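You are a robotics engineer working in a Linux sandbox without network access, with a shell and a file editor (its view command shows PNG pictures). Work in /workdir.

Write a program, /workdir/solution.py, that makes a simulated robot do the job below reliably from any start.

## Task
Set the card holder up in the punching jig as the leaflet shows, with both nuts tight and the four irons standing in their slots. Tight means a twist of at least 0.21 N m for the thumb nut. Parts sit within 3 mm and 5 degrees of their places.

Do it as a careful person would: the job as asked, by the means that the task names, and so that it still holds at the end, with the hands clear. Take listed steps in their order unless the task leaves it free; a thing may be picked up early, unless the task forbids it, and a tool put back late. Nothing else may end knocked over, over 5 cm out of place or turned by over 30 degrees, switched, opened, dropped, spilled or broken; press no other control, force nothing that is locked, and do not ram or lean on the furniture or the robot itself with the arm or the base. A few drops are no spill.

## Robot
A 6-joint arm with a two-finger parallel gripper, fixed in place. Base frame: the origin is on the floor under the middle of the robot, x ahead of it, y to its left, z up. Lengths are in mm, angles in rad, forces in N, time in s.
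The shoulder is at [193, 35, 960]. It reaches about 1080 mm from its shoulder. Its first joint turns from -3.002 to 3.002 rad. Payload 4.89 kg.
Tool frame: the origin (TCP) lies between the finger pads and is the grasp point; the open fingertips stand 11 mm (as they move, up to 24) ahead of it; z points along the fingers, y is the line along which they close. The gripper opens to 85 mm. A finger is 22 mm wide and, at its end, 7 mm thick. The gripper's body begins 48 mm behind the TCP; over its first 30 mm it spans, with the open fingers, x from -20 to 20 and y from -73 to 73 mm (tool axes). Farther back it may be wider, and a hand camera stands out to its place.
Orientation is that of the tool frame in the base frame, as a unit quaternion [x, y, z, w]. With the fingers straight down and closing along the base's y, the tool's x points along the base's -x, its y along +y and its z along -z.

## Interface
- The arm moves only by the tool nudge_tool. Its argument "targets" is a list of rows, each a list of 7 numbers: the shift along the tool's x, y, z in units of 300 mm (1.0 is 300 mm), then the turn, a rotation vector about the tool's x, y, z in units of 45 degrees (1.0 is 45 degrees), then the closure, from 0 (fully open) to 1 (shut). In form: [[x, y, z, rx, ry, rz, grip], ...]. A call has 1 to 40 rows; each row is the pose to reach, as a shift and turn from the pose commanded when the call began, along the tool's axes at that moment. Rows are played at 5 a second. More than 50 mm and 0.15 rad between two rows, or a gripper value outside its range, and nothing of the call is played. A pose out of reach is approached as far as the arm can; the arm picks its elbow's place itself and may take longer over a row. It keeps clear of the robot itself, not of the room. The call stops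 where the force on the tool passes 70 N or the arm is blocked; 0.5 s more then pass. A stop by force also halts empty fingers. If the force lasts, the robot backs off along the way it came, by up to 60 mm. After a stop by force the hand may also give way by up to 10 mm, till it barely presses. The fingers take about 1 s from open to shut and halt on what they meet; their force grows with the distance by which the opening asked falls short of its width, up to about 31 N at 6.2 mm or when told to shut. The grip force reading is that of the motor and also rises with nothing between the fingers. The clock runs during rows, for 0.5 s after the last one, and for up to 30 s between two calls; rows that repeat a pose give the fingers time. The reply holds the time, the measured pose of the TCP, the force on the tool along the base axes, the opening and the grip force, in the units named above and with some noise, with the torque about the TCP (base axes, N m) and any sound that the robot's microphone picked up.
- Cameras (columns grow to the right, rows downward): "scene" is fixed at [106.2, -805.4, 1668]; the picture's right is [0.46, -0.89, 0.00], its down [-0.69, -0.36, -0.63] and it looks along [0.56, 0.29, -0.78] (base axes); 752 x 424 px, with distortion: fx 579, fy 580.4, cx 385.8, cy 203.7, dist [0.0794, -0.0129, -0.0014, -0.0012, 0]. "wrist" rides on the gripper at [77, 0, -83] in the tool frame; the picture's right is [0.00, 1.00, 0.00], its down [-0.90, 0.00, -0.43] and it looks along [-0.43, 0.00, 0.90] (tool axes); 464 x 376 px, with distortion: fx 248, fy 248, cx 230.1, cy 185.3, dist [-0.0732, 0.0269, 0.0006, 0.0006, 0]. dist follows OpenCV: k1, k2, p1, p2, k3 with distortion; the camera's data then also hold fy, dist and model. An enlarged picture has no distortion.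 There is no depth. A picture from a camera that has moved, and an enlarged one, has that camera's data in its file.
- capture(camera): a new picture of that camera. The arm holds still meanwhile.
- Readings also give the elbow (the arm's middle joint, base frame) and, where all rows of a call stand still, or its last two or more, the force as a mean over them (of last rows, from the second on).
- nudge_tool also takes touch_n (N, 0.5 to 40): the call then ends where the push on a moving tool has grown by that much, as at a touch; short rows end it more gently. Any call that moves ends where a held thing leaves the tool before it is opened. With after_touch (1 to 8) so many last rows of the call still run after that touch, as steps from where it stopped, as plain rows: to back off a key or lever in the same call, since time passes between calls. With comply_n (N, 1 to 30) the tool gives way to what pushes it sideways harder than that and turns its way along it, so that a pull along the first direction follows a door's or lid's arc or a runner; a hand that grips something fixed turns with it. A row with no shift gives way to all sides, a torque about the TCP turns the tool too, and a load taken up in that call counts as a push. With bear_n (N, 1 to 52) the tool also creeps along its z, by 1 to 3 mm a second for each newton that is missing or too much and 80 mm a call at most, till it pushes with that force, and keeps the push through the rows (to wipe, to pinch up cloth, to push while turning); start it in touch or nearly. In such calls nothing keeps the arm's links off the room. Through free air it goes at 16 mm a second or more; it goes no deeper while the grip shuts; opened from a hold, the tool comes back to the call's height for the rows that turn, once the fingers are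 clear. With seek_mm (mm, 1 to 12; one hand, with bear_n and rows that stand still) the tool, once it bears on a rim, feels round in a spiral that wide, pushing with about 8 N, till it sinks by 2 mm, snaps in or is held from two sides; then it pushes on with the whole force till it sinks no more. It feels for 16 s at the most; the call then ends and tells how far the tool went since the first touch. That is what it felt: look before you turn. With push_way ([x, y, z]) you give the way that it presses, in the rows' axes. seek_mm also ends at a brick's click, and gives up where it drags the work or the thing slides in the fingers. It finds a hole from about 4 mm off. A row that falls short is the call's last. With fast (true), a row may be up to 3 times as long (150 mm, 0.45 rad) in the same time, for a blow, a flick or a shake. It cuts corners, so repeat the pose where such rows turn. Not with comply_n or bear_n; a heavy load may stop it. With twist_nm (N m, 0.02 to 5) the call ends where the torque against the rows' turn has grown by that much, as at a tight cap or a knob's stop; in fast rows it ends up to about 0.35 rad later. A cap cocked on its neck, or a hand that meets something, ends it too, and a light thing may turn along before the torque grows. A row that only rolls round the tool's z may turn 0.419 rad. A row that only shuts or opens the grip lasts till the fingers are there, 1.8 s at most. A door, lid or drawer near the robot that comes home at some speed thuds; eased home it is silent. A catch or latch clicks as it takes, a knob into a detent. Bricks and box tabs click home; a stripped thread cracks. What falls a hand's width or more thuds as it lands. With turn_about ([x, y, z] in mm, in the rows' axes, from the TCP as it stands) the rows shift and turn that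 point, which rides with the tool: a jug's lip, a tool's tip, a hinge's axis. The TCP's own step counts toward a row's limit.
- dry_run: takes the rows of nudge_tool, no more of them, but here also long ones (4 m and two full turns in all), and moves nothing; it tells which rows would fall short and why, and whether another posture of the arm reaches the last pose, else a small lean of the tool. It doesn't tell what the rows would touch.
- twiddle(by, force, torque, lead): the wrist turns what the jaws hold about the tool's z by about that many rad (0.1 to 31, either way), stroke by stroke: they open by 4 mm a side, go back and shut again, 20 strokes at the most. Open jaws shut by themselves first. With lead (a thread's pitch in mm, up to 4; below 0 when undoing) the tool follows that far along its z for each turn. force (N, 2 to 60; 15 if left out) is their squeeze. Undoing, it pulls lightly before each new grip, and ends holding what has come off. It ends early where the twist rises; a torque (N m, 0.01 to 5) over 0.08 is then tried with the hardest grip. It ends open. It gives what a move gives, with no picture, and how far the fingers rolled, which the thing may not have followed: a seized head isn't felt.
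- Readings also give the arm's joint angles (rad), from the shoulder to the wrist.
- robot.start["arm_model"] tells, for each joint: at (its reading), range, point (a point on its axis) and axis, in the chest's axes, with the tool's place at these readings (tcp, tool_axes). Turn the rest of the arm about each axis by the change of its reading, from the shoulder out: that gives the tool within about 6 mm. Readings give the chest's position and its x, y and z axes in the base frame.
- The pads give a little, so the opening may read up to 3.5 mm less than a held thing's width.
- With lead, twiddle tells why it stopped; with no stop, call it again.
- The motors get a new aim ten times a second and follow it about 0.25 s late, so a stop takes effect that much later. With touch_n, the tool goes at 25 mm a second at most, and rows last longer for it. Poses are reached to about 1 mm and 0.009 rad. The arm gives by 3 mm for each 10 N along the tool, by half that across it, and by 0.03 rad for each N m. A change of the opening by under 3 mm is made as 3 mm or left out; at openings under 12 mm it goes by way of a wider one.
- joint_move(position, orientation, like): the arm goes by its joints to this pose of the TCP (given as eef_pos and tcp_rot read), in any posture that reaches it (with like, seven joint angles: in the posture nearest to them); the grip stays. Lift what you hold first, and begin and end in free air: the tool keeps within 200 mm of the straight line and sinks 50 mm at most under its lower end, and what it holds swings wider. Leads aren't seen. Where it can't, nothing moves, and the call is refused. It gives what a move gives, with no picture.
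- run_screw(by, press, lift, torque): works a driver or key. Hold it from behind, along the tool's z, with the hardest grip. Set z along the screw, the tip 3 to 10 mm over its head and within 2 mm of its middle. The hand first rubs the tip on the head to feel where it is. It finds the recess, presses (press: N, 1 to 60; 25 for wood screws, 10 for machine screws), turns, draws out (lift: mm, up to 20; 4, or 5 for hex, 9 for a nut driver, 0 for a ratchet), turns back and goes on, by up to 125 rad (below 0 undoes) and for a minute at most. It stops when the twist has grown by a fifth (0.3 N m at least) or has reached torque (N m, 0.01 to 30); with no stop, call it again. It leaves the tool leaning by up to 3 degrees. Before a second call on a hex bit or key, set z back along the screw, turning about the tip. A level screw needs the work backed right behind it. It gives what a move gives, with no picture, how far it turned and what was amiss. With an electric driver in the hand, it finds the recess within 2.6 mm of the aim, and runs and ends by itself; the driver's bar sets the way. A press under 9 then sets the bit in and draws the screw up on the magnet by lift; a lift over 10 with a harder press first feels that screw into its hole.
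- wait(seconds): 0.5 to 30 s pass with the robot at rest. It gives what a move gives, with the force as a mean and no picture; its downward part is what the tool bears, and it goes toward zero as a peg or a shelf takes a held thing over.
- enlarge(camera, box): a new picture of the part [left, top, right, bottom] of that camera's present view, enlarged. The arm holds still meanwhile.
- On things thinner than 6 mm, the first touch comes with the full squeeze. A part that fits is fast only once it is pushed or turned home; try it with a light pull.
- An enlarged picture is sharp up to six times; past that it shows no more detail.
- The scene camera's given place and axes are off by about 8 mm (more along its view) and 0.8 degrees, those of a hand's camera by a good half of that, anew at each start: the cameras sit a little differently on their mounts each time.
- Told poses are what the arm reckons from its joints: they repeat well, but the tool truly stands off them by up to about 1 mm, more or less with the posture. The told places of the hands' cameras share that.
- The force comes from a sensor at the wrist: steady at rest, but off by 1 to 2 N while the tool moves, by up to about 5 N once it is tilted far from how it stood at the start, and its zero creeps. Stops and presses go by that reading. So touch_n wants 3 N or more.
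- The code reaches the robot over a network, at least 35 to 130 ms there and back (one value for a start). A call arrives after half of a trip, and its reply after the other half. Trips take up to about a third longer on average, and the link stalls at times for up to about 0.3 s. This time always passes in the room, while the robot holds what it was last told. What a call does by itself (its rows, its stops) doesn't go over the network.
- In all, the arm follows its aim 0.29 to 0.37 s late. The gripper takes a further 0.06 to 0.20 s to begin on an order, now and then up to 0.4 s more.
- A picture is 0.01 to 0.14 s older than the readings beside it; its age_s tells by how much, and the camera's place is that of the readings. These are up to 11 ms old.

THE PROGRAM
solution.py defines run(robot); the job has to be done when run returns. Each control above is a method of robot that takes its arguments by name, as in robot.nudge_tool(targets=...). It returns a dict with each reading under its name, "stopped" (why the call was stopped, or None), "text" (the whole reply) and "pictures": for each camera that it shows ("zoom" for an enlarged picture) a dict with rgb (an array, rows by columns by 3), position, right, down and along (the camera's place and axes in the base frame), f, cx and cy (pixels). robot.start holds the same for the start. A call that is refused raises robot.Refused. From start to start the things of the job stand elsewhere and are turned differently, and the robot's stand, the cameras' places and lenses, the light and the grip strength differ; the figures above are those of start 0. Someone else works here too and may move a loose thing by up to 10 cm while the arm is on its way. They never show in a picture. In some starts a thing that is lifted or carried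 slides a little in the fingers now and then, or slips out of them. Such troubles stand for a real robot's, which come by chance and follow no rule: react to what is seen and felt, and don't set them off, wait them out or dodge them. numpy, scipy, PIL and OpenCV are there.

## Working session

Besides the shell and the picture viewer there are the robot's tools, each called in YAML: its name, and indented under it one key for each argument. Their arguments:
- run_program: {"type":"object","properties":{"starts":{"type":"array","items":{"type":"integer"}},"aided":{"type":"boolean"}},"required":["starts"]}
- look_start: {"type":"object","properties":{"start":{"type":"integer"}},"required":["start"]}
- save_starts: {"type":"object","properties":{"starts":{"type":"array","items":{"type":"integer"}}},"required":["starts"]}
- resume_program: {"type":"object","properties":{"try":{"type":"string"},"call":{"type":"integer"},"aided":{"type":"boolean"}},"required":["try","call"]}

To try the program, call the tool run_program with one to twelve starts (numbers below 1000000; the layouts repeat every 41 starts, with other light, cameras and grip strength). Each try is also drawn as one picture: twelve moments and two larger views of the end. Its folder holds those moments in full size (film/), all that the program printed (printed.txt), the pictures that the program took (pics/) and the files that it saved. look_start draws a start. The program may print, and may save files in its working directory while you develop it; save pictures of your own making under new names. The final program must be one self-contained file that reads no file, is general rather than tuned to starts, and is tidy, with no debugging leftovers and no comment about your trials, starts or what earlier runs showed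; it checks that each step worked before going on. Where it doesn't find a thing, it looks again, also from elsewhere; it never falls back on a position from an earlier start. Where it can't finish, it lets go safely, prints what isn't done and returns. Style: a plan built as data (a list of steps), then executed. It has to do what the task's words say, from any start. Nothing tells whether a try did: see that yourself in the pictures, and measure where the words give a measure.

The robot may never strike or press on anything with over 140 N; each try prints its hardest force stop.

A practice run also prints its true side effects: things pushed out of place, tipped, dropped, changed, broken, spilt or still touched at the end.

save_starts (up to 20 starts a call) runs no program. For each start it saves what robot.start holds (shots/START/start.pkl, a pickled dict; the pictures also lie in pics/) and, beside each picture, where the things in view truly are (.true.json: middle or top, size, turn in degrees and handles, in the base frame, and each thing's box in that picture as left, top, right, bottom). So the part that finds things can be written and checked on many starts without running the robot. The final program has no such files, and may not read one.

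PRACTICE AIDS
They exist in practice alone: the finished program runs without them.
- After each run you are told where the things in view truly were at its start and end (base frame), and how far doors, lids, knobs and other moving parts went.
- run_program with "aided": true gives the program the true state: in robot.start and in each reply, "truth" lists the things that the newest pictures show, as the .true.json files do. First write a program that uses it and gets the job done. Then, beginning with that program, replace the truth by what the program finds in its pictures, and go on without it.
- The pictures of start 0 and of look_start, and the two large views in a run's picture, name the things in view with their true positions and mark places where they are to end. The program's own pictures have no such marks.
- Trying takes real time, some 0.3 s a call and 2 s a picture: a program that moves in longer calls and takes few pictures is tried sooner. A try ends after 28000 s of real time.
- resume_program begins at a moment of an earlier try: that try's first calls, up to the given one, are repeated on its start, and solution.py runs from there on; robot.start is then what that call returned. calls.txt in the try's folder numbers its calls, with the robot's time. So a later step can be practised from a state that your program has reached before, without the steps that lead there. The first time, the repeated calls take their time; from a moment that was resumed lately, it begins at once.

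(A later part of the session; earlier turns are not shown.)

```bash
cd /workdir && cat src/f_*.py
```

```text
# ---------------------------------------------------------------- at the bench

SEEN = 0.3          # the least agreement at which an outline counts as seen
SLIDING = (3, 3, 0, 0, 0, 0.03)     # how the jig or a tray may differ from a guess


class Bench:
    """What is known of the bench, and moving and looking over it."""

    def __init__(self, robot):
        self.robot, self.arm = robot, Arm(robot)
        self.lens, self.lens_tool = View(robot.start["pictures"]["wrist"]), self.arm.pose
        self.mount = np.zeros(6)
        self.table = USUAL_BENCH
        self.places = {}
        self.leaflet = np.zeros((0, 3))
        self.loose = []
        self.seated = []
        self.held, self.hold = None, None       # the part in the fingers, and its pose in the tool's frame

    # -------- moving

    def obstacles(self, but=None, on_jig=True):
        """Points on the tops of all that stands on the bench."""
        tops = [self.leaflet] + [carry(part.pose, part.kind.hull()) for part in self.loose if part is not but]
        if JIG in self.places and on_jig:
            jig = self.places[JIG]
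            tops += [carry(jig, [(side * STUD[0], STUD[1], STUD_TOP) for side in (-1, 1)])]
            tops += [carry(jig @ step.seat, step.kind.top()) for step in self.seated]
        return np.concatenate(tops)

    def surroundings(self, part):
        """Close points on all that stands round a part and is higher than its underside."""
        tops = [carry(pose, fixture.relief) for fixture, pose in self.places.items()]
        tops += [carry(pose, patch(*kind.half, 0, spacing=4.0) if kind.crest is None else kind.crest)
                 for kind, pose in [(each.kind, each.pose) for each in self.loose if each is not part]
                 + [(step.kind, self.places[JIG] @ step.seat) for step in self.seated]]
        tops, hull = np.concatenate(tops), carry(part.pose, part.kind.hull())
        under = hull[:, 2].min() - tops[:, 2] if fallen(part.pose) else -part.kind.height - carry(np.linalg.inv(part.pose), tops)[:, 2]
        return tops[(np.linalg.norm(tops[:, :2] - part.pose[:2, 3], axis=1) < 90) & (under < -0.8)]

    def hand(self, tool, gap):
        """Points on the hand, and on the underside of the wrist."""
        outer, inner, across = self.arm.wrist(tool)
        joints = (outer, inner, inner - self.arm.side * across)
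        return np.concatenate([carry(tool, hand_points(gap))] + [patch(45, 45, -60, spacing=30) + joint for joint in joints])

    def safe_height(self, tools):
        """The least height of the TCP at which the hand and its load pass over everything along these poses."""
        load = carry(self.hold, self.held.kind.hull()) if self.held else np.zeros((0, 3))
        tops, height = self.obstacles(), -math.inf
        for tool in (at_height(tool, 0) for tool in tools):
            points = np.concatenate([self.hand(tool, max(self.arm.gap, self.arm.opening)), carry(tool, load)])
            under = np.where(cdist(points[:, :2], tops[:, :2]) < 17, tops[:, 2], -math.inf).max(1, initial=self.table + 34)
            height = max(height, (under + 10 - points[:, 2]).max())
        return height

    def move(self, *goals, **options):
        why = self.arm.move(*goals, **options)
        if why:
            raise Trouble(f"the arm stopped: {why}")

    def travel(self, goal):
        """Go up, over everything, and down to the goal or to the least safe height over it."""
        arm = self.arm
        goal = at_height(goal, min(max(goal[2, 3], self.safe_height([goal])), arm.ceiling(goal)))
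        if goal[2, 3] < self.table + 20:
            raise Trouble("the place is out of reach")
        way = [arm.aim] + arm.path(goal, 15)
        height = self.safe_height(way)
        free = [tool for tool in way if arm.ceiling(tool) > height] or [max(way, key=arm.ceiling)]
        stops = [at_height(tool, max(tool[2, 3], min(height, arm.ceiling(tool)))) for tool in (way[0], free[0], free[-1], goal)]
        for stop in stops + [goal]:
            if not np.allclose(stop, arm.aim, atol=0.02):
                self.move(stop, stride=20 if apart(stop, arm.aim) < 3 else 30 if self.held else 40)

    def vantage(self, place, height, turn=0.0):
        """The hand so high over a place, or as near to that as the arm reaches."""
        arm = self.arm
        radius, bearing = arm.polar(place)
        spots = [(*(arm.axis + r * np.array([math.cos(bearing), math.sin(bearing)])), self.table + height)
                 for r in np.arange(max(radius, 380), 370, -10)]
        return next(tool for tool in (tool_at(spot, arm.shoulder_turn(spot) + turn) for spot in spots) if arm.reaches(raised(tool, 20)))

    def overlook(self, place, height, turn=0.0):
        self.travel(self.vantage(place, height, turn))
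        return self.look()

    # -------- looking

    def look(self, points=None, margin=0.0):
        """A picture from the hand camera, enlarged on these points."""
        size = np.array(self.lens.rgb.shape[1::-1])
        centre, half = size / 2, size / 2
        if points is not None:
            self.lens.remount(self.mount)
            points = np.concatenate([points + shift for shift in patch(margin, margin, 0)])
            pixels = self.lens.project(carry(self.lens_tool @ np.linalg.inv(self.arm.pose), points))
            low, high = pixels.min(0) - 6, pixels.max(0) + 6
            half = half / np.clip((size / (high - low)).min(), 1, 6)
            centre = np.clip((low + high) / 2, half, size - half)
        reply = self.robot.enlarge(camera="wrist", box=[int(edge) for edge in np.r_[centre - half, centre + half]])
        return View(reply["pictures"]["zoom"], self.mount)

    def sightings(self, view, fixture, centre, radius, cell):
        poses = [level(*centre, self.table + fixture.height, yaw) for yaw in np.arange(0, math.pi, 0.04)]
        return search([view], fixture.outline, poses, radius, cell, 2)

    def find_fixtures(self, wanted):
        """Follow up what the scene camera shows with the hand camera; with no lead, look from elsewhere.
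        Returns the hand camera's picture of each."""
        arm, found, visited = self.arm, {}, []
        scene, bearing = View(self.robot.capture(camera="scene")["pictures"]["scene"]), arm.polar(arm.pose[:3, 3])[1]
        swings = [0.5, -0.5, 1.0, -1.0, 1.5, -1.5, 2.0, -2.0]
        while swings:
            leads = [(score - fixture.score, pose[:3, 3]) for fixture in wanted if fixture not in found
                     for pose, score in self.sightings(scene, fixture, arm.axis, 1000, 5)
                     if score > fixture.score and all(np.linalg.norm(pose[:2, 3] - spot[:2]) > 60 for spot in visited)]
            if leads:
                spot = max(leads, key=lambda lead: lead[0])[1]
            else:
                way = bearing + swings.pop(0)
                spot = arm.axis + 620 * np.array([math.cos(way), math.sin(way)])
            visited.append(spot)
            view = self.overlook(spot, 310)
            for fixture in set(wanted) - set(found):
                pose, score = self.sightings(view, fixture, arm.pose[:2, 3], 330, 3)[0]
                pose, share = refine([view], fixture.outline, pose, (5, 5, 15, 0, 0, 0.05), 8)
                if score > fixture.score and share > SEEN:
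                    self.places[fixture], found[fixture], bearing = pose, view, arm.polar(pose[:3, 3])[1]
            if len(found) == len(wanted):
                return found
            scene = View(self.robot.capture(camera="scene")["pictures"]["scene"])
        raise Trouble("not found: " + ", ".join(fixture.name for fixture in wanted if fixture not in found))

    def note_tray(self, tray, view):
        """Fit the tray, tell its front from its back by what it keeps, and list its parts."""
        view.remount(self.mount)
        pose = refine([view], tray.outline, at_height(self.places[tray], self.table + tray.height), (5, 5, 0, 0, 0, 0.05), 10)[0]

        def stock(pose):
            homes = [(kind, pose @ level(x, y, z - tray.height)) for kind in KINDS if kind.tray is tray for x, y, z in kind.homes]
            return [Part(kind, home, home) for kind, home in homes]

        def evidence(pose):
            return sum(search([view], part.kind.outline, swung(part.kind.outline, part.pose, 0.05), 10, 1.5, 1)[0][1] for part in stock(pose))

        self.places[tray] = max((pose, pose @ level(0, 0, 0, math.pi)), key=evidence)
        self.loose = [part for part in self.loose if part.kind.tray is not tray] + stock(self.places[tray])

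    def feel_jig(self):
        """The height of the jig's top, by a light touch in its middle."""
        arm, jig = self.arm, self.places[JIG]
        arm.opening = 0
        self.travel(tool_at(jig[:3, 3], arm.shoulder_turn(jig[:3, 3])))
        self.move(at_height(arm.aim, jig[2, 3] + tip_reach(0) + 20), stride=4, touch_n=4)
        if not arm.move(raised(arm.aim, -45), stride=1.5, touch_n=3):
            raise Trouble("the jig was not felt")
        top = arm.pose[2, 3] - tip_reach(0)
        arm.opening = 0
        self.move(raised(arm.aim, 50), stride=20)
        arm.opening = FULL_GAP
        return top

    def survey(self):
        """Find the jig and the trays, and set the hand camera right by the jig."""
        arm, views = self.arm, []
        sights = self.find_fixtures((JIG, LEATHER_TRAY, IRON_TRAY))
        for tray in (LEATHER_TRAY, IRON_TRAY):
            self.note_tray(tray, sights[tray])
        self.leaflet = carry(self.places[IRON_TRAY], LEAFLET)
        jig = self.places[JIG]
        for turn, ahead, aside, height in ((0, -15, 85, 190), (0, -15, -85, 190), (1.3, -15, 0, 150), (-2.2, -15, 0, 150),
                                           (-1.1, -40, 0, 130), (0, -15, 0, 100)):
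            self.travel(tool_at(jig[:3, 3] + height * UP, arm.shoulder_turn(jig[:3, 3]) + turn) @ level(-ahead, aside, 0))
            views.append(self.look(carry(jig, JIG.outline.points), 12))
        self.mount, self.places[JIG], share = calibrate(views, JIG.outline, jig)
        if share < 0.6:
            raise Trouble("the jig did not stay where it was seen")
        self.mount, jig, _ = calibrate(views, JIG.outline, at_height(self.places[JIG], self.feel_jig()))
        self.places[JIG] = max((jig, jig @ level(0, 0, 0, math.pi)),
                               key=lambda pose: refine(views, STUD_TOPS, pose, (1, 1, 1, 0, 0, 0.01), 1.5)[1])
        self.table = jig[2, 3] - JIG.height
        for tray in (LEATHER_TRAY, IRON_TRAY):
            self.note_tray(tray, sights[tray])

    def glance(self, fixture):
        """Look at the jig or a tray from here. Returns its pose, or None if it does not show near its place."""
        was = self.places[fixture]
        pose, share = locate([self.look(carry(was, fixture.outline.points), 10)], fixture.outline, was, SLIDING, 20, 0.2)
        return pose if share > (SEEN if apart(pose, was) > 2 else 0.15) else None

    def follow(self, fixture):
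        """Look for the jig or a tray from here, or else from above. Returns its pose, and how far it has moved."""
        was, pose = self.places[fixture], self.glance(fixture)
        for turn in (0, 1.2, -1.2):
            if pose is None:
                view = self.overlook(was[:3, 3], 260 if fixture is JIG else 310, turn)
                fit, share = locate([view], fixture.outline, was, SLIDING, 140, 1.5)
                pose = fit if share > SEEN else None
        if pose is None:
            raise Trouble(f"the {fixture.name} is not to be seen")
        return pose, apart(pose, was) + 85 * abs(wrap(yaw_of(pose) - yaw_of(was)))

    def glance_at_jig(self):
        pose = self.glance(JIG)
        self.places[JIG] = self.places[JIG] if pose is None else pose

    def travel_to_jig(self, goal):
        """Go to the pose that goal() gives from the jig's place, and see that the jig is still there."""
        for _ in range(4):
            self.travel(goal())
            there = self.arm.aim
            self.places[JIG], way = self.follow(JIG)
            if way < 4:
                return None if self.arm.aim is there else self.travel(goal())
        raise Trouble("the jig does not stay in its place")

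    def tray_has_moved(self, tray):
        """See whether the tray is still in its place; if not, its parts have gone along."""
        pose, way = self.follow(tray)
        if way > 8:
            shift, self.places[tray] = pose @ np.linalg.inv(self.places[tray]), pose
            for part in self.loose:
                if part.kind.tray is tray:
                    part.home, part.pose = shift @ part.home, part.pose if part.astray else shift @ part.pose
        return way > 8

    # -------- finding what has gone astray

    def study(self, kind, lead):
        """Look at a lead from two sides. Returns the best fit, at any height, and its agreement."""
        shape, views = kind.shape(lead), []
        middle, cell = middle_of(shape, lead), grain(shape)[0]
        for aside in (-35, 35):
            self.travel(self.vantage(middle, middle[2] - self.table + 80 + size_of(shape)) @ level(0, aside, 0))
            views.append(self.look(carry(lead, shape.points), 22))
        floor = carry(lead, kind.hull())[:, 2].min() - self.table
        rolls = (0, math.pi / 2) if kind.is_iron() and fallen(lead) else (0,)
        poses = [pose for roll in rolls for pose in swung(shape, lead @ level(0, 0, 0, roll), 0.15)]
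        leads = [search(views, shape, [raised(pose, rise - floor) for pose in poses], 20, cell, 1)[0] for rise in range(-3, 45, 3)]
        fits = []
        for pose, score in sorted(leads, key=lambda lead: -lead[1])[:3]:
            about = level(*middle_of(shape, pose), math.atan2(pose[1, 2], pose[0, 2]))
            tips = (0.01, 0.15) if fallen(pose) else (0.15, 0.15)
            fits += [refine(views, shape, pose, (4, 4, 4, *tips, 0.06), reach * cell, about) for reach in (2.5, 5) if score > 0.5]
        return max(fits, key=lambda fit: fit[1], default=(lead, 0.0))

    def leads(self, kind, spot, turn):
        """What may be such a part, standing or fallen, in the square of 280 mm round a spot; the likeliest first."""
        self.travel(self.vantage(spot, 240, turn))
        found = []
        for corner in patch(70, 70, self.table, spot[:2], spacing=140):
            view = self.look(patch(75, 75, 12) + corner)
            for fall in kind.falls + ((0, 0),) * (not kind.is_iron()):
                pose = level(*corner) @ raised(kind.resting(*fall), 8)
                swing = math.pi if 0 < fall[0] < math.pi else kind.period / 2
                found += search([view], kind.shape(pose), swung(kind.shape(pose), pose, swing), 75, grain(kind.shape(pose))[0], 2)
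        return [pose for pose, score in sorted(found, key=lambda lead: -lead[1])[:5] if score > 0.55]

    def is_other(self, part, pose):
        """Whether this is where a like part is known to be."""
        others = [each.pose for each in self.loose if each.kind.height == part.kind.height and each is not part]
        others += [self.places[JIG] @ step.seat for step in self.seated if step.kind is part.kind]
        middles = [carry(each, (0, 0, -part.kind.height / 2)) for each in [pose] + others]
        return any(np.linalg.norm((middle - middles[0]) * (1, 1, 0.3)) < 12 for middle in middles[1:])

    def hunt(self, part, seat):
        """Look for a lost part where it lay last and where it was to go, and all round where it went missing."""
        kind, tried = part.kind, []
        self.arm.opening = FULL_GAP

        def leads():
            yield from (pose for pose in (part.pose, seat) if apart(pose, part.lost_near) < 45)
            for way, out, turn in [(0, 0, 0), *((k * math.pi / 2, 200, 0) for k in range(4)), (0, 0, 1.5)]:
                yield from self.leads(kind, part.lost_near[:3, 3] + (out * math.cos(way), out * math.sin(way), 0), turn)
            yield from (part.pose, part.home, seat)

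        for lead in leads():
            hull = carry(lead, kind.hull())
            if self.is_other(part, lead) or any(np.abs(hull - each).max() < 6 for each in tried):
                continue
            tried.append(hull)
            pose, share = self.study(kind, lead)
            if share > 0.45 and not self.is_other(part, pose):
                part.pose, part.lost_near = pose, None
                part.astray = fallen(pose) or np.linalg.norm((pose - part.home)[:3, 3]) > 5
                return
        raise Trouble(f"the {kind.name} is not to be found")
```

```bash
cd /workdir && cat src/g_*.py
```

```text
# ---------------------------------------------------------------- the work

TRIES = 6
STEEP = 0.55        # a lean beyond this is for parts that have fallen over
PROBES = ((5, 0), (7, 0), (7, 1.4), (7, -1.4), (9, 2.8), (9, -2.8), (9, 4.2), (9, -4.2))    # push, and shift of the aim


class Worker(Bench):
    """The steps of the plan."""

    # -------- choosing grasps

    def unease(self, tool, gap, tops, sweep=(0,)):
        """Small for an upright pose with room round the hand and with the wrist near its middle."""
        if not self.arm.reaches(raised(tool, 70)) or abs(tool[2, 1]) > 0.45:
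            return 100.0
        worst = 0.0
        for each in (tool @ level(0, 0, 0, turn) for turn in sweep):
            points = self.hand(each, gap)
            upper = points[(points - each[:3, 3]) @ each[:3, 2] < -40]
            room = min(clearance(points, tops, 5), upper[:, 2].min() - self.table - 8)
            worst = max(worst, 0.5 * max(0, 16 - room) + 0.2 * self.arm.wrist_turn(each) ** 2)
        return worst + 3 * lean_of(tool) ** 2

    def seats(self, step):
        return [self.places[JIG] @ step.seat @ level(0, 0, 0, turn) for turn in np.arange(0, 6, step.kind.period or math.pi)]

    def spare_seats(self, part):
        """Where the pad lay there is room to put a part down: an iron flat, a nut nearer to upright than it is."""
        kind = part.kind
        spot = self.places[LEATHER_TRAY] @ level(*PAD.homes[0][:2], TRAY_FLOOR - LEATHER_TRAY.height)
        falls = kind.falls if kind.is_iron() else [(1.75 if tilt_of(part.pose) > 2.2 else 0, 0)]
        rolls = (0, math.pi) if kind.falls and falls[0][0] else (0,)
        return [spot @ level(0, 0, 0, yaw) @ kind.resting(tilt, roll + more)
                for yaw in np.arange(0, 6, math.pi if kind.period else math.pi / 4) for tilt, roll in falls for more in rolls]

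    def landing(self, kind, seats, hold, but=None):
        """The easiest of these seats for a part that is held so, after its unease."""
        def unease(tool):
            sweep = (-1.2, 0, 1.2) if kind is NUT and lean_of(tool) < 0.1 else (0,)
            return self.unease(tool, kind.grip.release, self.obstacles(but, on_jig=lean_of(tool) > STEEP), sweep)

        return min(((unease(seat @ np.linalg.inv(hold)), seat) for seat in seats), key=lambda pair: pair[0])

    def best_grasp(self, part, seats):
        """The easiest pose of the tool for taking the part to one of these seats, after its unease."""
        kind, grip = part.kind, part.kind.grip
        tops, close_by = self.obstacles(but=part), self.surroundings(part)
        turns = np.arange(0, 6.2, math.pi if kind.period or 0.5 < tilt_of(part.pose) < 2.6 else math.pi / 12)
        shifts = (0, -8, 8, -16, 16) if part.astray and kind.tray is LEATHER_TRAY else (0,)
        if fallen(part.pose):
            rounds, shifts = [np.arange(-1.05, 0.7, 0.15)], (0, -9, 9, 18) if kind.is_iron() else (0,)
        else:
            rounds = [(-0.45, 0.45)] if part.astray and kind.height < 3 else [(lean,) for lean in (0, 0.12, 0.24, 0.36, 0.48)]
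        best, landings = (math.inf, None), {}
        for leans in rounds:
            for lean, turn, shift in product(leans, turns, shifts):
                tool = part.grasp(turn, lean, shift)
                hold = part.hold(tool)
                unease = (self.unease(tool, grip.opening, tops) + 12 * abs(lean) * (not fallen(part.pose)) + 0.1 * abs(shift)
                          + 0.1 * abs(wrap(heading(tool) - heading(self.arm.aim))))
                if part.astray and unease < best[0]:
                    unease += 4 * max(0, 3 - clearance(carry(tool, fingertip_points(grip.opening, grip.width)), close_by, 2))
                if unease < best[0]:
                    key = tuple(hold.round(1).flat)
                    landings[key] = landings.get(key) or self.landing(kind, seats, hold, but=part)
                    best = min(best, (unease + landings[key][0], tool), key=lambda pair: pair[0])
            if best[0] < 5:
                break
        return best

    # -------- taking

    def approach(self, part, tool):
        """Hover over the part and see it. Returns the tool's pose for the grasp, or None if the part is no longer there."""
        arm, kind, was = self.arm, part.kind, part.pose
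        arm.opening = kind.grip.opening
        if fallen(was):
            self.travel(raised(tool, 35))
            return tool
        hover, over_irons = raised(tool, kind.grip.depth + 32), self.table + 160
        if kind.tray is IRON_TRAY and hover[2, 3] < over_irons - 20 and not part.astray:
            self.travel(at_height(hover, over_irons))
            if self.tray_has_moved(kind.tray):
                return None
        self.travel(hover)
        if arm.aim[2, 3] > hover[2, 3] + 1 and clearance(self.hand(hover, arm.opening), self.obstacles(but=part), 5) > 8:
            self.move(hover, stride=8, touch_n=5)
        view = self.look(carry(was, kind.outline.points), 8)
        pose, share = locate([view], kind.outline, was, (3, 3, 0.4, 0, 0, 0.04 if kind.period else 0), 14, 0.2 if kind.period else 0)
        if share > (SEEN if part.astray else 0.4):
            part.pose = pose
            return pose @ seen_from(was, tool) if apart(pose, was) < 8 else None
        if part.astray or not self.tray_has_moved(kind.tray):
            part.lost_near = was
        return None

    def descend(self, tool, within, spare=0.0):
        """Bring the open fingers down to this pose, or onto what lies at most so far above it."""
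        arm = self.arm
        way = UP - tool[:3, 1] * tool[2, 1]
        over = level(*(way * (arm.aim[2, 3] - tool[2, 3]) / way[2])) @ tool
        self.move(over, stride=10)
        arm.settle(over, (0, 0, 20), within)
        met = arm.move(level(*(way * (spare + 3))) @ tool, stride=4, touch_n=6) if spare else None
        met = met or arm.move(tool, stride=1.5 if spare else 4, touch_n=3 if spare else 6)
        if met and arm.pose[2, 3] > tool[2, 3] + spare:
            raise Trouble("the fingers met something on their way down")

    def grips(self, kind):
        return self.arm.lost_at is None and abs(self.arm.gap - kind.grip.width + 1) < 3.2

    def pick(self, part, tool):
        arm, kind, grip = self.arm, part.kind, part.kind.grip
        part.lost_near = part.pose
        self.descend(tool, 0.6, max(2.5, grip.depth - kind.height + 3) if part.astray else 0)
        arm.lost_at = None
        arm.fingers(max(0.0, grip.width - grip.squeeze))
        if not self.grips(kind):
            raise Trouble(f"the fingers missed the {kind.name}")
        self.loose.remove(part)
        self.held, self.hold, part.lost_near = part, part.hold(arm.pose), None
        self.move(raised(arm.aim, 32), stride=10)

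    def fetch(self, part, step):
        """Take the part. One that has fallen over goes by way of the leather tray if it cannot go straight to its seat."""
        for _ in range(8):
            if part.lost_near is not None:
                self.hunt(part, self.places[JIG] @ step.seat)
                if self.sits(part.pose, step):
                    return
            seats, spare = self.seats(step), self.spare_seats(part)
            unease, tool = self.best_grasp(part, seats)
            relay = fallen(part.pose) and (part.kind is NUT or unease > 16 and apart(part.pose, spare[0]) > 120)
            if relay:
                unease, tool = self.best_grasp(part, spare)
            tool = self.approach(part, tool)
            if tool is not None:
                self.pick(part, tool)
                if not relay:
                    return
                self.put_down(spare)
        raise Trouble(f"the {part.kind.name} does not stay in sight")

    # -------- placing

    def see_held(self):
        """Measure how the part sits in the fingers: as it was taken, or else slid down in them."""
        arm, kind, guess = self.arm, self.held.kind, self.arm.pose @ self.hold
        shape = kind.body if lean_of(arm.pose) > STEEP else kind.front or kind.outline
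        views = [self.look(carry(guess, shape.points), 8)]
        about = level(*carry(arm.pose, (0, 0, tip_reach(arm.gap) - kind.grip.depth / 2)), heading(arm.pose))
        tip, turn = 0.004 if kind is WASHER else 0.03, 0.03 if kind.period and not kind.front else 0
        pose, share = locate(views, shape, guess, (2, 1, 0.15, tip / 3, tip, turn), 0, 0, about)
        slid, slid_share = refine(views, shape, guess, (0.1, 1, 4, tip / 3, 2 * tip, turn), 4, about)
        ahead = abs((pose - guess)[:3, 3] @ about[:3, 0])
        if slid_share > share + (-0.1 if ahead > 1.4 else 0.2):
            pose, share = slid, slid_share
        if not self.grips(kind) or share < 0.15:
            raise Trouble(f"the {kind.name} is not in the fingers as it should be")
        self.hold = seen_from(arm.pose, pose)

    def lead_in(self, step):
        """How far over its seat a part first meets its guides."""
        return step.kind.guide + step.kind.height - step.seat[2, 3]

    def bring(self, step):
        """Hold the part just over its guides. Returns the tool's pose that puts it on its seat."""
        arm, lead = self.arm, self.lead_in(step)

        def goal():
            seat, pose = self.landing(self.held.kind, self.seats(step), self.hold)[1], arm.pose @ self.hold
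            if tilt_of(pose) < 0.02:
                foot = carry(pose, (0, 0, -step.kind.height))
                pose = level(*(foot + step.kind.height * UP), yaw_of(pose))
            return seat @ np.linalg.inv(pose) @ arm.pose

        self.travel_to_jig(lambda: raised(goal(), lead + 10))
        if arm.aim[2, 3] > goal()[2, 3] + lead + 25:
            self.see_held()
            self.move(at_height(goal(), arm.aim[2, 3]), stride=10)
            self.move(raised(goal(), lead + 12), stride=5, touch_n=5)
            self.glance_at_jig()
        self.see_held()
        return goal()

    def insert(self, step, goal, push):
        """Lower the part onto its guides and down them. Returns how far over its seat it came to rest."""
        arm = self.arm
        mouth = raised(goal, self.lead_in(step) + 4)
        self.move(at_height(goal, max(arm.aim[2, 3], mouth[2, 3])), stride=10)
        if not arm.move(mouth, stride=2.5, touch_n=4):
            arm.settle(mouth, carry(self.hold, (0, 0, -step.kind.height)), 0.22)
            arm.move(raised(goal, -2.5), stride=1.5, touch_n=push)
        if not self.grips(step.kind):
            raise Trouble(f"the {step.kind.name} has left the fingers")
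        return arm.pose[2, 3] - goal[2, 3]

    def seat(self, step):
        """Put the held part on its seat. Where it catches, try a little farther ahead or back: that is what the camera tells least well."""
        for push, ahead in PROBES:
            goal = self.bring(step)
            short = self.insert(step, level(ahead * math.cos(heading(goal)), ahead * math.sin(heading(goal)), 0) @ goal, push)
            if short < step.kind.slack:
                return
            self.move(raised(self.arm.aim, max(0, self.lead_in(step) - short) + 8), stride=5)
        raise Trouble(f"the {step.kind.name} does not go onto its seat")

    def release(self):
        """Open the fingers. Until it is seen again, the part counts as lost."""
        arm, part = self.arm, self.held
        if arm.lost_at is None:
            part.pose = arm.pose @ self.hold
        part.lost_near = part.pose if arm.lost_at is None else arm.lost_at
        self.held = None
        self.loose.insert(0, part)
        arm.fingers(max(part.kind.grip.release, min(FULL_GAP, arm.gap + 4)))
        self.move(raised(arm.aim, part.kind.grip.depth + 32), stride=15)

    def put_down(self, seats):
        arm = self.arm
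        goal = self.landing(self.held.kind, seats, self.hold)[1] @ np.linalg.inv(self.hold)
        self.travel(raised(goal, 12))
        if not arm.move(raised(goal, 8), stride=4, touch_n=4):
            arm.move(raised(goal, -4), stride=1.5, touch_n=3)
        self.release()

    def sits(self, pose, step):
        off = seen_from(self.places[JIG] @ step.seat, pose)
        play, twist = (8, 0.25) if step.kind.is_iron() else (2.5, 0.07)
        return (np.linalg.norm(off[:2, 3]) < play and abs(off[2, 3]) < 2.5 and tilt_of(off) < 0.15
                and (not step.kind.period or abs(wrap(yaw_of(off), step.kind.period)) < twist))

    def confirm(self, step):
        """See that the part sits in its place."""
        kind = step.kind
        if lean_of(self.arm.aim) > STEEP:
            self.travel(self.vantage((self.places[JIG] @ step.seat)[:3, 3], JIG.height + step.seat[2, 3] + 60))
        self.glance_at_jig()
        seat = self.places[JIG] @ step.seat
        view = self.look(carry(seat, kind.outline.points), 8)
        pose, share = locate([view], kind.outline, seat, (3, 3, 0.6, 0, 0, 0.03 if kind.period else 0), 10, 0)
        if share < SEEN or not self.sits(pose, step):
            raise Trouble(f"the {kind.name} does not sit in its place")

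    def lay(self, step):
        part = self.held or next(part for part in self.loose if part.kind is step.kind)
        if not self.held:
            self.fetch(part, step)
        if self.held:
            self.seat(step)
            self.release()
            self.confirm(step)
        self.loose.remove(part)
        self.seated.append(step)

    # -------- the nuts

    def see_nut(self, step):
        """Hover over a nut on its stud. Returns the tool's pose for turning it, and how far it stands over its seat."""
        self.arm.opening, grasp = NUT.grip.opening, grasp_of(NUT)

        def seat():
            return self.landing(NUT, self.seats(step), np.linalg.inv(grasp))[1]

        self.travel_to_jig(lambda: raised(seat() @ grasp, NUT_RUN + 26))
        views = [self.look(carry(seat(), NUT.outline.points), 12)]
        fits = [refine(views, NUT.outline, raised(seat(), rise), (0.3, 0.3, 4, 0, 0, 0), 3) for rise in (0, NUT_RUN / 2, NUT_RUN)]
        pose, share = max(fits, key=lambda fit: fit[1])
        if share < SEEN:
            raise Trouble("the nut is not on its stud")
        return at_height(seat(), pose[2, 3]) @ grasp, (pose - seat())[2, 3]

    def screw_down(self, step):
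        """Turn the nut down its stud until the twist rises."""
        stopped = None
        for _ in range(7):
            tool, rise = self.see_nut(step)
            if rise < (1.5 if stopped else 0.3):
                return
            self.descend(tool, 0.35)
            stopped = self.arm.twiddle(by=5 * math.pi, force=15, torque=TIGHT, lead=THREAD_PITCH)
        raise Trouble("the nut does not go down")

    def tighten(self, step):
        """Twist the nut until it answers with the full torque."""
        arm = self.arm
        for _ in range(6):
            tool, rise = self.see_nut(step)
            if rise > 2:
                raise Trouble("the nut stands too high")
            self.descend(tool, 0.35)
            slack = arm.twist
            arm.fingers(0)
            why = arm.play([arm.aim @ level(0, 0, 0, 0.02 * k) for k in range(1, 31)], twist_nm=TIGHT)
            tight = (why and "torque" in why) or abs(arm.twist - slack) > TIGHT_ENOUGH
            arm.fingers(NUT.grip.opening)
            if tight:
                return self.move(raised(arm.aim, 30), stride=15)
        raise Trouble("the nut does not come tight")

    # -------- the plan

    def put_away(self):
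        """Put down what the hand holds: an iron in its holder, anything else in the leather tray."""
        self.put_down([self.held.home, self.held.home @ level(0, 0, 0, math.pi)] if self.held.kind.is_iron()
                      else self.spare_seats(replace(self.held, pose=self.held.home)))

    def recover(self, afresh):
        """Get the hand free after a step went wrong; to start afresh, put down what it holds."""
        arm = self.arm
        if self.held and not self.grips(self.held.kind):
            arm.lost_at = arm.pose if arm.lost_at is None else arm.lost_at
            return self.release()
        if not self.held and arm.opening < arm.gap + 1:
            arm.fingers(min(FULL_GAP, arm.gap + 8))
        arm.move(raised(arm.aim, 40), stride=10)
        if self.held and afresh:
            self.put_away()

    def perform(self, step):
        """Do a step, trying again where it goes wrong. Returns whether it is done."""
        action = {"survey": lambda _: self.survey(), "lay": self.lay, "start": self.lay, "stand": self.lay,
                  "screw down": self.screw_down, "tighten": self.tighten}[step.action]
        for count in range(TRIES):
            try:
                action(step)
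                return True
            except (Trouble, self.robot.Refused) as trouble:
                print(f"{step}: {trouble}")
                with suppress(Trouble, self.robot.Refused):
                    self.recover(afresh=count % 2)
        return False

    def withdraw(self):
        arm = self.arm
        with suppress(Trouble, self.robot.Refused):
            if self.held:
                self.put_away()
        with suppress(self.robot.Refused):
            arm.move(at_height(arm.aim, max(arm.aim[2, 3], min(self.table + 250, arm.ceiling(arm.aim)))), stride=20)


def run(robot):
    worker = Worker(robot)
    for index, step in enumerate(PLAN):
        if not worker.perform(step):
            print("Not done: " + "; ".join(map(str, PLAN[index:])))
            break
    worker.withdraw()
```

```bash
cd /workdir && cat dev/hook.py dev/mk.py dev/lib2.py dev/w1.py
```

```text
# ================= dev hook
import pickle, time, sys
_LOG=open('log.txt','w',buffering=1)
def show(p): return '[%.1f %.1f %.1f y%.1f t%.1f]'%(*p[:3,3],math.degrees(yaw_of(p)),math.degrees(tilt_of(p)))
class Proxy:
    def __init__(s,r): s.r=r; s.start=r.start; s.Refused=r.Refused; s.n=0; s.truth={}; s.t=0; s.pic=0
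    def __getattr__(s,name):
        def call(**k):
            fake=False
            if name=='nudge_tool' and ARMED[0] and W[0].held and np.linalg.norm(k['targets'][-1][:3])>.25 and len(k['targets'])>5 and abs((W[0].arm.aim[:3,:3]@k['targets'][-1][:3])[2])<.1:
                rows=k['targets']; i=int(ARMED[0]*(len(rows)-2)); ARMED[0]=0; fake=True
                k['targets']=[r[:6]+[r[6] if j<i else max(0,1-(W[0].arm.gap+14)/85)] for j,r in enumerate(rows[:i+4])]
            rep=getattr(s.r,name)(**k); s.n+=1
            if fake: rep['stopped']='INJECTED: the held thing left the tool'
            pass; s.t=rep.get('time',s.t)
            why=rep.get('stopped')
            if why and "row's line" not in why: log('   STOP',name,why[:70],rep.get('eef_pos'))
            if 'twist_nm' in k or (name=='twiddle' and why): log('   MOMENT',rep['moment'],rep['finger_gap'],rep['finger_force'])
            snd=[l for l in rep['text'].split('\n') if 'sound' in l.lower() or 'heard' in l.lower() or 'microphone' in l.lower()]
            if snd: log('   SOUND',snd[0][:120])
            if rep.get('truth'):
                s.last=rep['truth']
                for t in rep['truth']:
                    same=s.truth.setdefault(t['name'],[]); c=np.array(t['centre'])
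                    if not any(np.linalg.norm(c-o)<2.5 for o in same):
                        if len(same)>=(2 if any(w in t['name'] for w in('washer','nut','stitching')) else 1) and name in('enlarge','capture') and not(W[0] and W[0].held and W[0].held.kind.name==t['name']): log('   TRUTH',t['name'],t['centre'],t['yaw'],t.get('tilt'))
                        same.append(c)
            return rep
        return call
P=[None]; W=[None]; ARMED=[0]; DROPS={}
def log(*a): print('%3d %4.0fs'%(P[0].n,P[0].t),*a,file=_LOG)
def true_near(name,pose,h):
    c=carry(pose,(0,0,-h/2)); L=[t for t in getattr(P[0],'last',[]) if t['name']==name]
    if not L: return ''
    t=min(L,key=lambda t:np.linalg.norm(c-t['centre']))
    return 'T%s y%.0f t%s'%(np.round(np.r_[t['centre'][:2]-c[:2],t['centre'][2]-c[2] if fallen(pose) else t['foot_top_z'][0]-c[2]+h/2],1),wrap(t['yaw']-math.degrees(yaw_of(pose)),180),t.get('tilt'))
def wrapm(cls,name,after):
    f=getattr(cls,name)
    def g(s,*a,**k):
        pre=None if getattr(s,'hold',None) is None else s.hold.copy()
        r=f(s,*a,**k); after(s,a,r,pre); return r
    setattr(cls,name,g)
_refine=refine; _locate=locate; LAST=[0,None]; FITS=[]
def locate(*a):
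    r=_locate(*a); LAST[:]=r[1],r[0]; return r
def refine(*a):
    r=_refine(*a); FITS.append((a[2],)+r); del FITS[:-3]; return r
def slid(): g,p,sh=FITS[-1]; return 'steady%s%.2f slid%s%.2f'%(show(seen_from(g,LAST[1])),LAST[0],show(seen_from(g,p)),sh)
_settle=Arm.settle
def settle(s,g,pt,w):
    n=P[0].n; _settle(s,g,pt,w)
    if w<.3 and P[0].n-n>8: log('  settle',P[0].n-n,np.round((carry(s.pose,pt)-carry(g,pt))[:2],2))
Arm.settle=settle
wrapm(Bench,'find_fixtures',lambda s,a,r,p:log('fixtures',*[show(x) for x in s.places.values()]))
wrapm(Bench,'survey',lambda s,a,r,p:log('survey',np.round(s.mount*[1,1,1,1e3,1e3,1e3],1),*[f.name[:4]+show(x) for f,x in s.places.items()],true_near(JIG.name,s.places[JIG],14)))
wrapm(Bench,'glance',lambda s,a,r,p:log(' glance',a[0].name,'%.2f'%LAST[0],show(seen_from(s.places[a[0]],LAST[1]))) if r is None or LAST[0]<.3 or apart(r,s.places[a[0]])>(1 if a[0] is JIG else 3) else None)
wrapm(Worker,'best_grasp',lambda s,a,r,p:log(' grasp unease %.1f lean %.2f wrist %.1f'%(r[0],lean_of(r[1]),s.arm.wrist_turn(r[1]))) if r[0]>4 or lean_of(r[1])>.05 else None)
wrapm(Worker,'approach',lambda s,a,r,p:log(' found' if r is not None else ' NOT FOUND',show(a[0].pose),'%.2f'%LAST[0],true_near(a[0].kind.name,a[0].pose,a[0].kind.height)))
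wrapm(Worker,'see_held',lambda s,a,r,p:log(' held','SLID' if np.allclose(s.arm.pose@s.hold,FITS[-1][1]) else '',slid(),'gap',s.arm.gap,true_near(s.held.kind.name,s.arm.pose@s.hold,s.held.kind.height)))
wrapm(Worker,'insert',lambda s,a,r,p:log(' insert short %.1f'%r,np.round((s.arm.pose-a[1])[:2,3],1),s.arm.reply['wrist_force']))
wrapm(Worker,'confirm',lambda s,a,r,p:log(' placed',show(seen_from(s.places[JIG]@a[0].seat,LAST[1])),'%.2f'%LAST[0],true_near(a[0].kind.name,s.places[JIG]@a[0].seat,a[0].kind.height)))
wrapm(Worker,'see_nut',lambda s,a,r,p:log(' nut rise %.1f'%r[1],*['%.2f'%f[2] for f in FITS]))
wrapm(Worker,'put_down',lambda s,a,r,p:log(' put down',show(s.loose[0].pose)))
wrapm(Bench,'study',lambda s,a,r,p:log(' study',show(a[1]),'->',show(r[0]),'%.2f'%r[1],true_near(a[0].name,r[0],a[0].height)))
wrapm(Bench,'leads',lambda s,a,r,p:log(' leads',*['%.0f,%.0f,t%.0f'%(*carry(x,(0,0,-a[0].height/2))[:2],math.degrees(tilt_of(x))) for x in r]))
_perform=Worker.perform
def perform(s,step):
    KI={k:i for i,k in enumerate(KINDS)}
    st=dict(mount=s.mount,table=s.table,places={f.name:p for f,p in s.places.items()},leaflet=s.leaflet,loose=[(KI[p.kind],p.home,p.pose,p.astray,p.lost_near) for p in s.loose],seated=[PLAN.index(x) for x in s.seated],step=PLAN.index(step),call=P[0].n,model=P[0].start['arm_model'],lens={**P[0].start['pictures']['wrist'],'rgb':None},lens_tool=s.lens_tool,opening=s.arm.opening)
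    pickle.dump(st,open('state%d.pkl'%PLAN.index(step),'wb'))
    log('STEP',PLAN.index(step),step,'(real %.0fs)'%(time.time()-T0)); return _perform(s,step)
Worker.perform=perform
_print=print
def print(*a,**k):
    if 'file' not in k: log('PRINT',str(a[0])[:150])
    _print(*([str(a[0])[:150]] if 'file' not in k else a),**k)
_run=run; _init=Bench.__init__; T0=time.time()
RESUME=None
def init(s,robot):
    W[0]=s
    if RESUME:
        st=pickle.loads(RESUME); robot.start['arm_model']=st['model']; robot.start['pictures']={'wrist':{**st['lens'],'rgb':np.zeros((376,464,3),np.uint8)}}
    _init(s,robot)
    if RESUME:
        s.mount,s.table,s.leaflet,s.lens_tool=st['mount'],st['table'],st['leaflet'],st['lens_tool']; s.arm.opening=st['opening']
        s.places={f:st['places'][f.name] for f in (JIG,LEATHER_TRAY,IRON_TRAY)}; s.loose=[Part(KINDS[i],*p) for i,*p in st['loose']]; s.seated=[PLAN[i] for i in st['seated']]
        P[0].n=st['call']; FIRST[0]=st['step']
Bench.__init__=init
FIRST=[0]; ONLY=None
_perform2=Worker.perform
def perform2(s,step):
    i=PLAN.index(step)
    if i<FIRST[0] or (i and ONLY is not None and i not in ONLY): return True
    ARMED[0]=DROPS.get(i,0)
    return _perform2(s,step)
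Worker.perform=perform2
def run(robot):
    P[0]=Proxy(robot); _run(P[0]); log('END real %.0fs'%(time.time()-T0))
"""mk.py [final] [resume=DIR:STEP] [only=python-expr] [extra=file]"""
import sys,glob,pickle
o=dict(a.split('=',1) if '=' in a else (a,1) for a in sys.argv[1:])
s=''.join(open(f).read() for f in sorted(glob.glob('/workdir/src/[a-z]_*.py')))
if 'final' not in o:
    s+=open('/workdir/dev/hook.py').read()
    if 'resume' in o:
        d,k=o['resume'].split(':'); b=open(f'/workdir/runs/{d}/state{k}.pkl','rb').read(); s+='RESUME=%r\n'%b; print('resume at call',pickle.loads(b)['call'])
    if 'only' in o: s+='ONLY=%s\n'%o['only']
    if 'drops' in o: s+='DROPS=%s\n'%o['drops']
    if 'extra' in o: s+=open(o['extra']).read()
open('/workdir/solution.py','w').write(s); compile(s,'solution.py','exec')
import pickle,json,glob,time,sys,os
sys.path.insert(0,'/workdir/dev'); from mont import mont
exec(''.join(open(f).read() for f in sorted(glob.glob('/workdir/src/[a-z]_*.py'))))
def view_of(d):
    v=View.__new__(View); v.__dict__.update(d); v.rgb=v.rgb.astype(np.float32); return v
def load(png,mount=np.zeros(6)):
    j=json.load(open(png[:-4]+'.json')); j['rgb']=cv2.imread(png)[...,::-1].copy()
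    return View(j,mount)
def show(p): return '[%.2f %.2f %.2f | %.2f tilt %.2f]'%(*p[:3,3],math.degrees(yaw_of(p)),math.degrees(tilt_of(p)))
CAM=frame((77,0,-83),np.array([[0,1,0],[-.903,0,-.43],[-.43,0,.903]]).T)
def draw(v,outl,pose,im=None,col=(0,255,0)):
    if im is None: im=np.ascontiguousarray(v.rgb[...,::-1]).astype(np.uint8)
    for p in v.project(carry(pose,outl.seen(carry(np.linalg.inv(pose),v.eye)).points)): cv2.circle(im,(int(p[0]*16),int(p[1]*16)),12,col,-1,cv2.LINE_AA,4)
    return im
def plan(v,T,x,z,half=75,cell=.4,y=0):
    s=np.arange(-half,half,cell); X,Y=np.meshgrid(s+x,y-s)
    px=v.project(carry(T,np.stack([X,Y,0*X+z],-1))); im=np.ascontiguousarray(v.sample(px)[...,::-1]).astype(np.uint8)
    for g in range(-200,201,10):
        c=int((g-x+half)/cell); r=int((half-g+y)/cell)
        if 0<=c<im.shape[1]: cv2.line(im,(c,0),(c,6),(0,255,0),1); (g%20==0) and cv2.putText(im,str(g),(c-8,16),0,.3,(0,255,0))
        if 0<=r<im.shape[0]: cv2.line(im,(0,r),(6,r),(0,255,0),1); (g%20==0) and cv2.putText(im,str(g),(8,r+3),0,.3,(0,255,0))
    return im
import re
def zooms(run):
    calls=[int(l.split()[0]) for l in open(f'/workdir/runs/{run}/calls.txt') if 'enlarge' in l]
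    fs=sorted(glob.glob(f'/workdir/runs/{run}/pics/*_zoom.png'),key=lambda x:int(os.path.basename(x).split('_')[0]))
    assert len(calls)==len(fs),(len(calls),len(fs)); return dict(zip(calls,fs))
def state(run,k): return pickle.load(open(f'/workdir/runs/{run}/state{k}.pkl','rb'))
def pic(run,call):
    z=zooms(run); return load(z[max(c for c in z if c<=call)],state(run,1)['mount'])
def bgr(v,text=''):
    im=np.ascontiguousarray(v.rgb[...,::-1]).astype(np.uint8); cv2.putText(im,text,(4,14),0,.5,(0,255,0)); return im
exec(open('/workdir/dev/lib2.py').read())
YELLOW=(0,1,-1); GREEN=(0,.7,0)
def rims(wall,inner=True,outer=True): return joined([box(x,y,2,1,at,wall) for at,x,y in SLEEVES]*outer+[box(x-1.72,y-1.72,2,.7,at).hollow() for at,x,y in SLEEVES]*inner)
PC=PLATE.outline.pieces; Y2=(0,.6,-.6)
C={'top B':rims(0).tinted(BRASS),'top GY':rims(0).tinted(GREEN,YELLOW),'top BY':rims(0).tinted(BRASS,Y2),'s+in GY':Solid(PC,2.5,[GREEN,YELLOW],[rims(0,outer=False)]),'s+rim GY':Solid(PC,2.5,[GREEN,YELLOW],[rims(0)])}
for s in (1,4,5,8,18,14):
    run='027_start%d'%s; Z=zooms(run); st=state(run,1); J=st['places']['punching jig']
    c4=state(run,4)['call']; c5=state(run,5)['call'] if s!=1 else 999
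    home=[p for i,h,p,*_ in st['loose'] if i==3][0]
    sets={'home':(home,[c for c in Z if c4<c<c4+(9 if s!=1 else 14)]),'seat':(J@level(0,0,40.1),[c for c in Z if c5<c<460])}
    for tag,(G,cs) in sets.items():
        V=[load(Z[c],st['mount']) for c in cs]
        V=[v for v in V if v.shows(v.project(carry(G,C['top B'].points))).mean()>.9 and v.eye[2]<1030][:30]
        if not V: continue
        out='%2d %s n%2d'%(s,tag,len(V))
        for n,o in C.items():
            if o is None and tag=='home': continue
            g=J if o is None else G
            F=[refine([v],o or JIG.outline,g,SLIDING,3) for v in V]; D=np.array([seen_from(g,p)[:2,3] for p,_ in F]); S=[f[1] for f in F]
            out+=' |%s %.2f/%.2f %.1f,%.1f±%.1f'%(n,min(S),np.median(S),*np.median(D,0),np.abs(D-np.median(D,0)).max())
        print(out)
```

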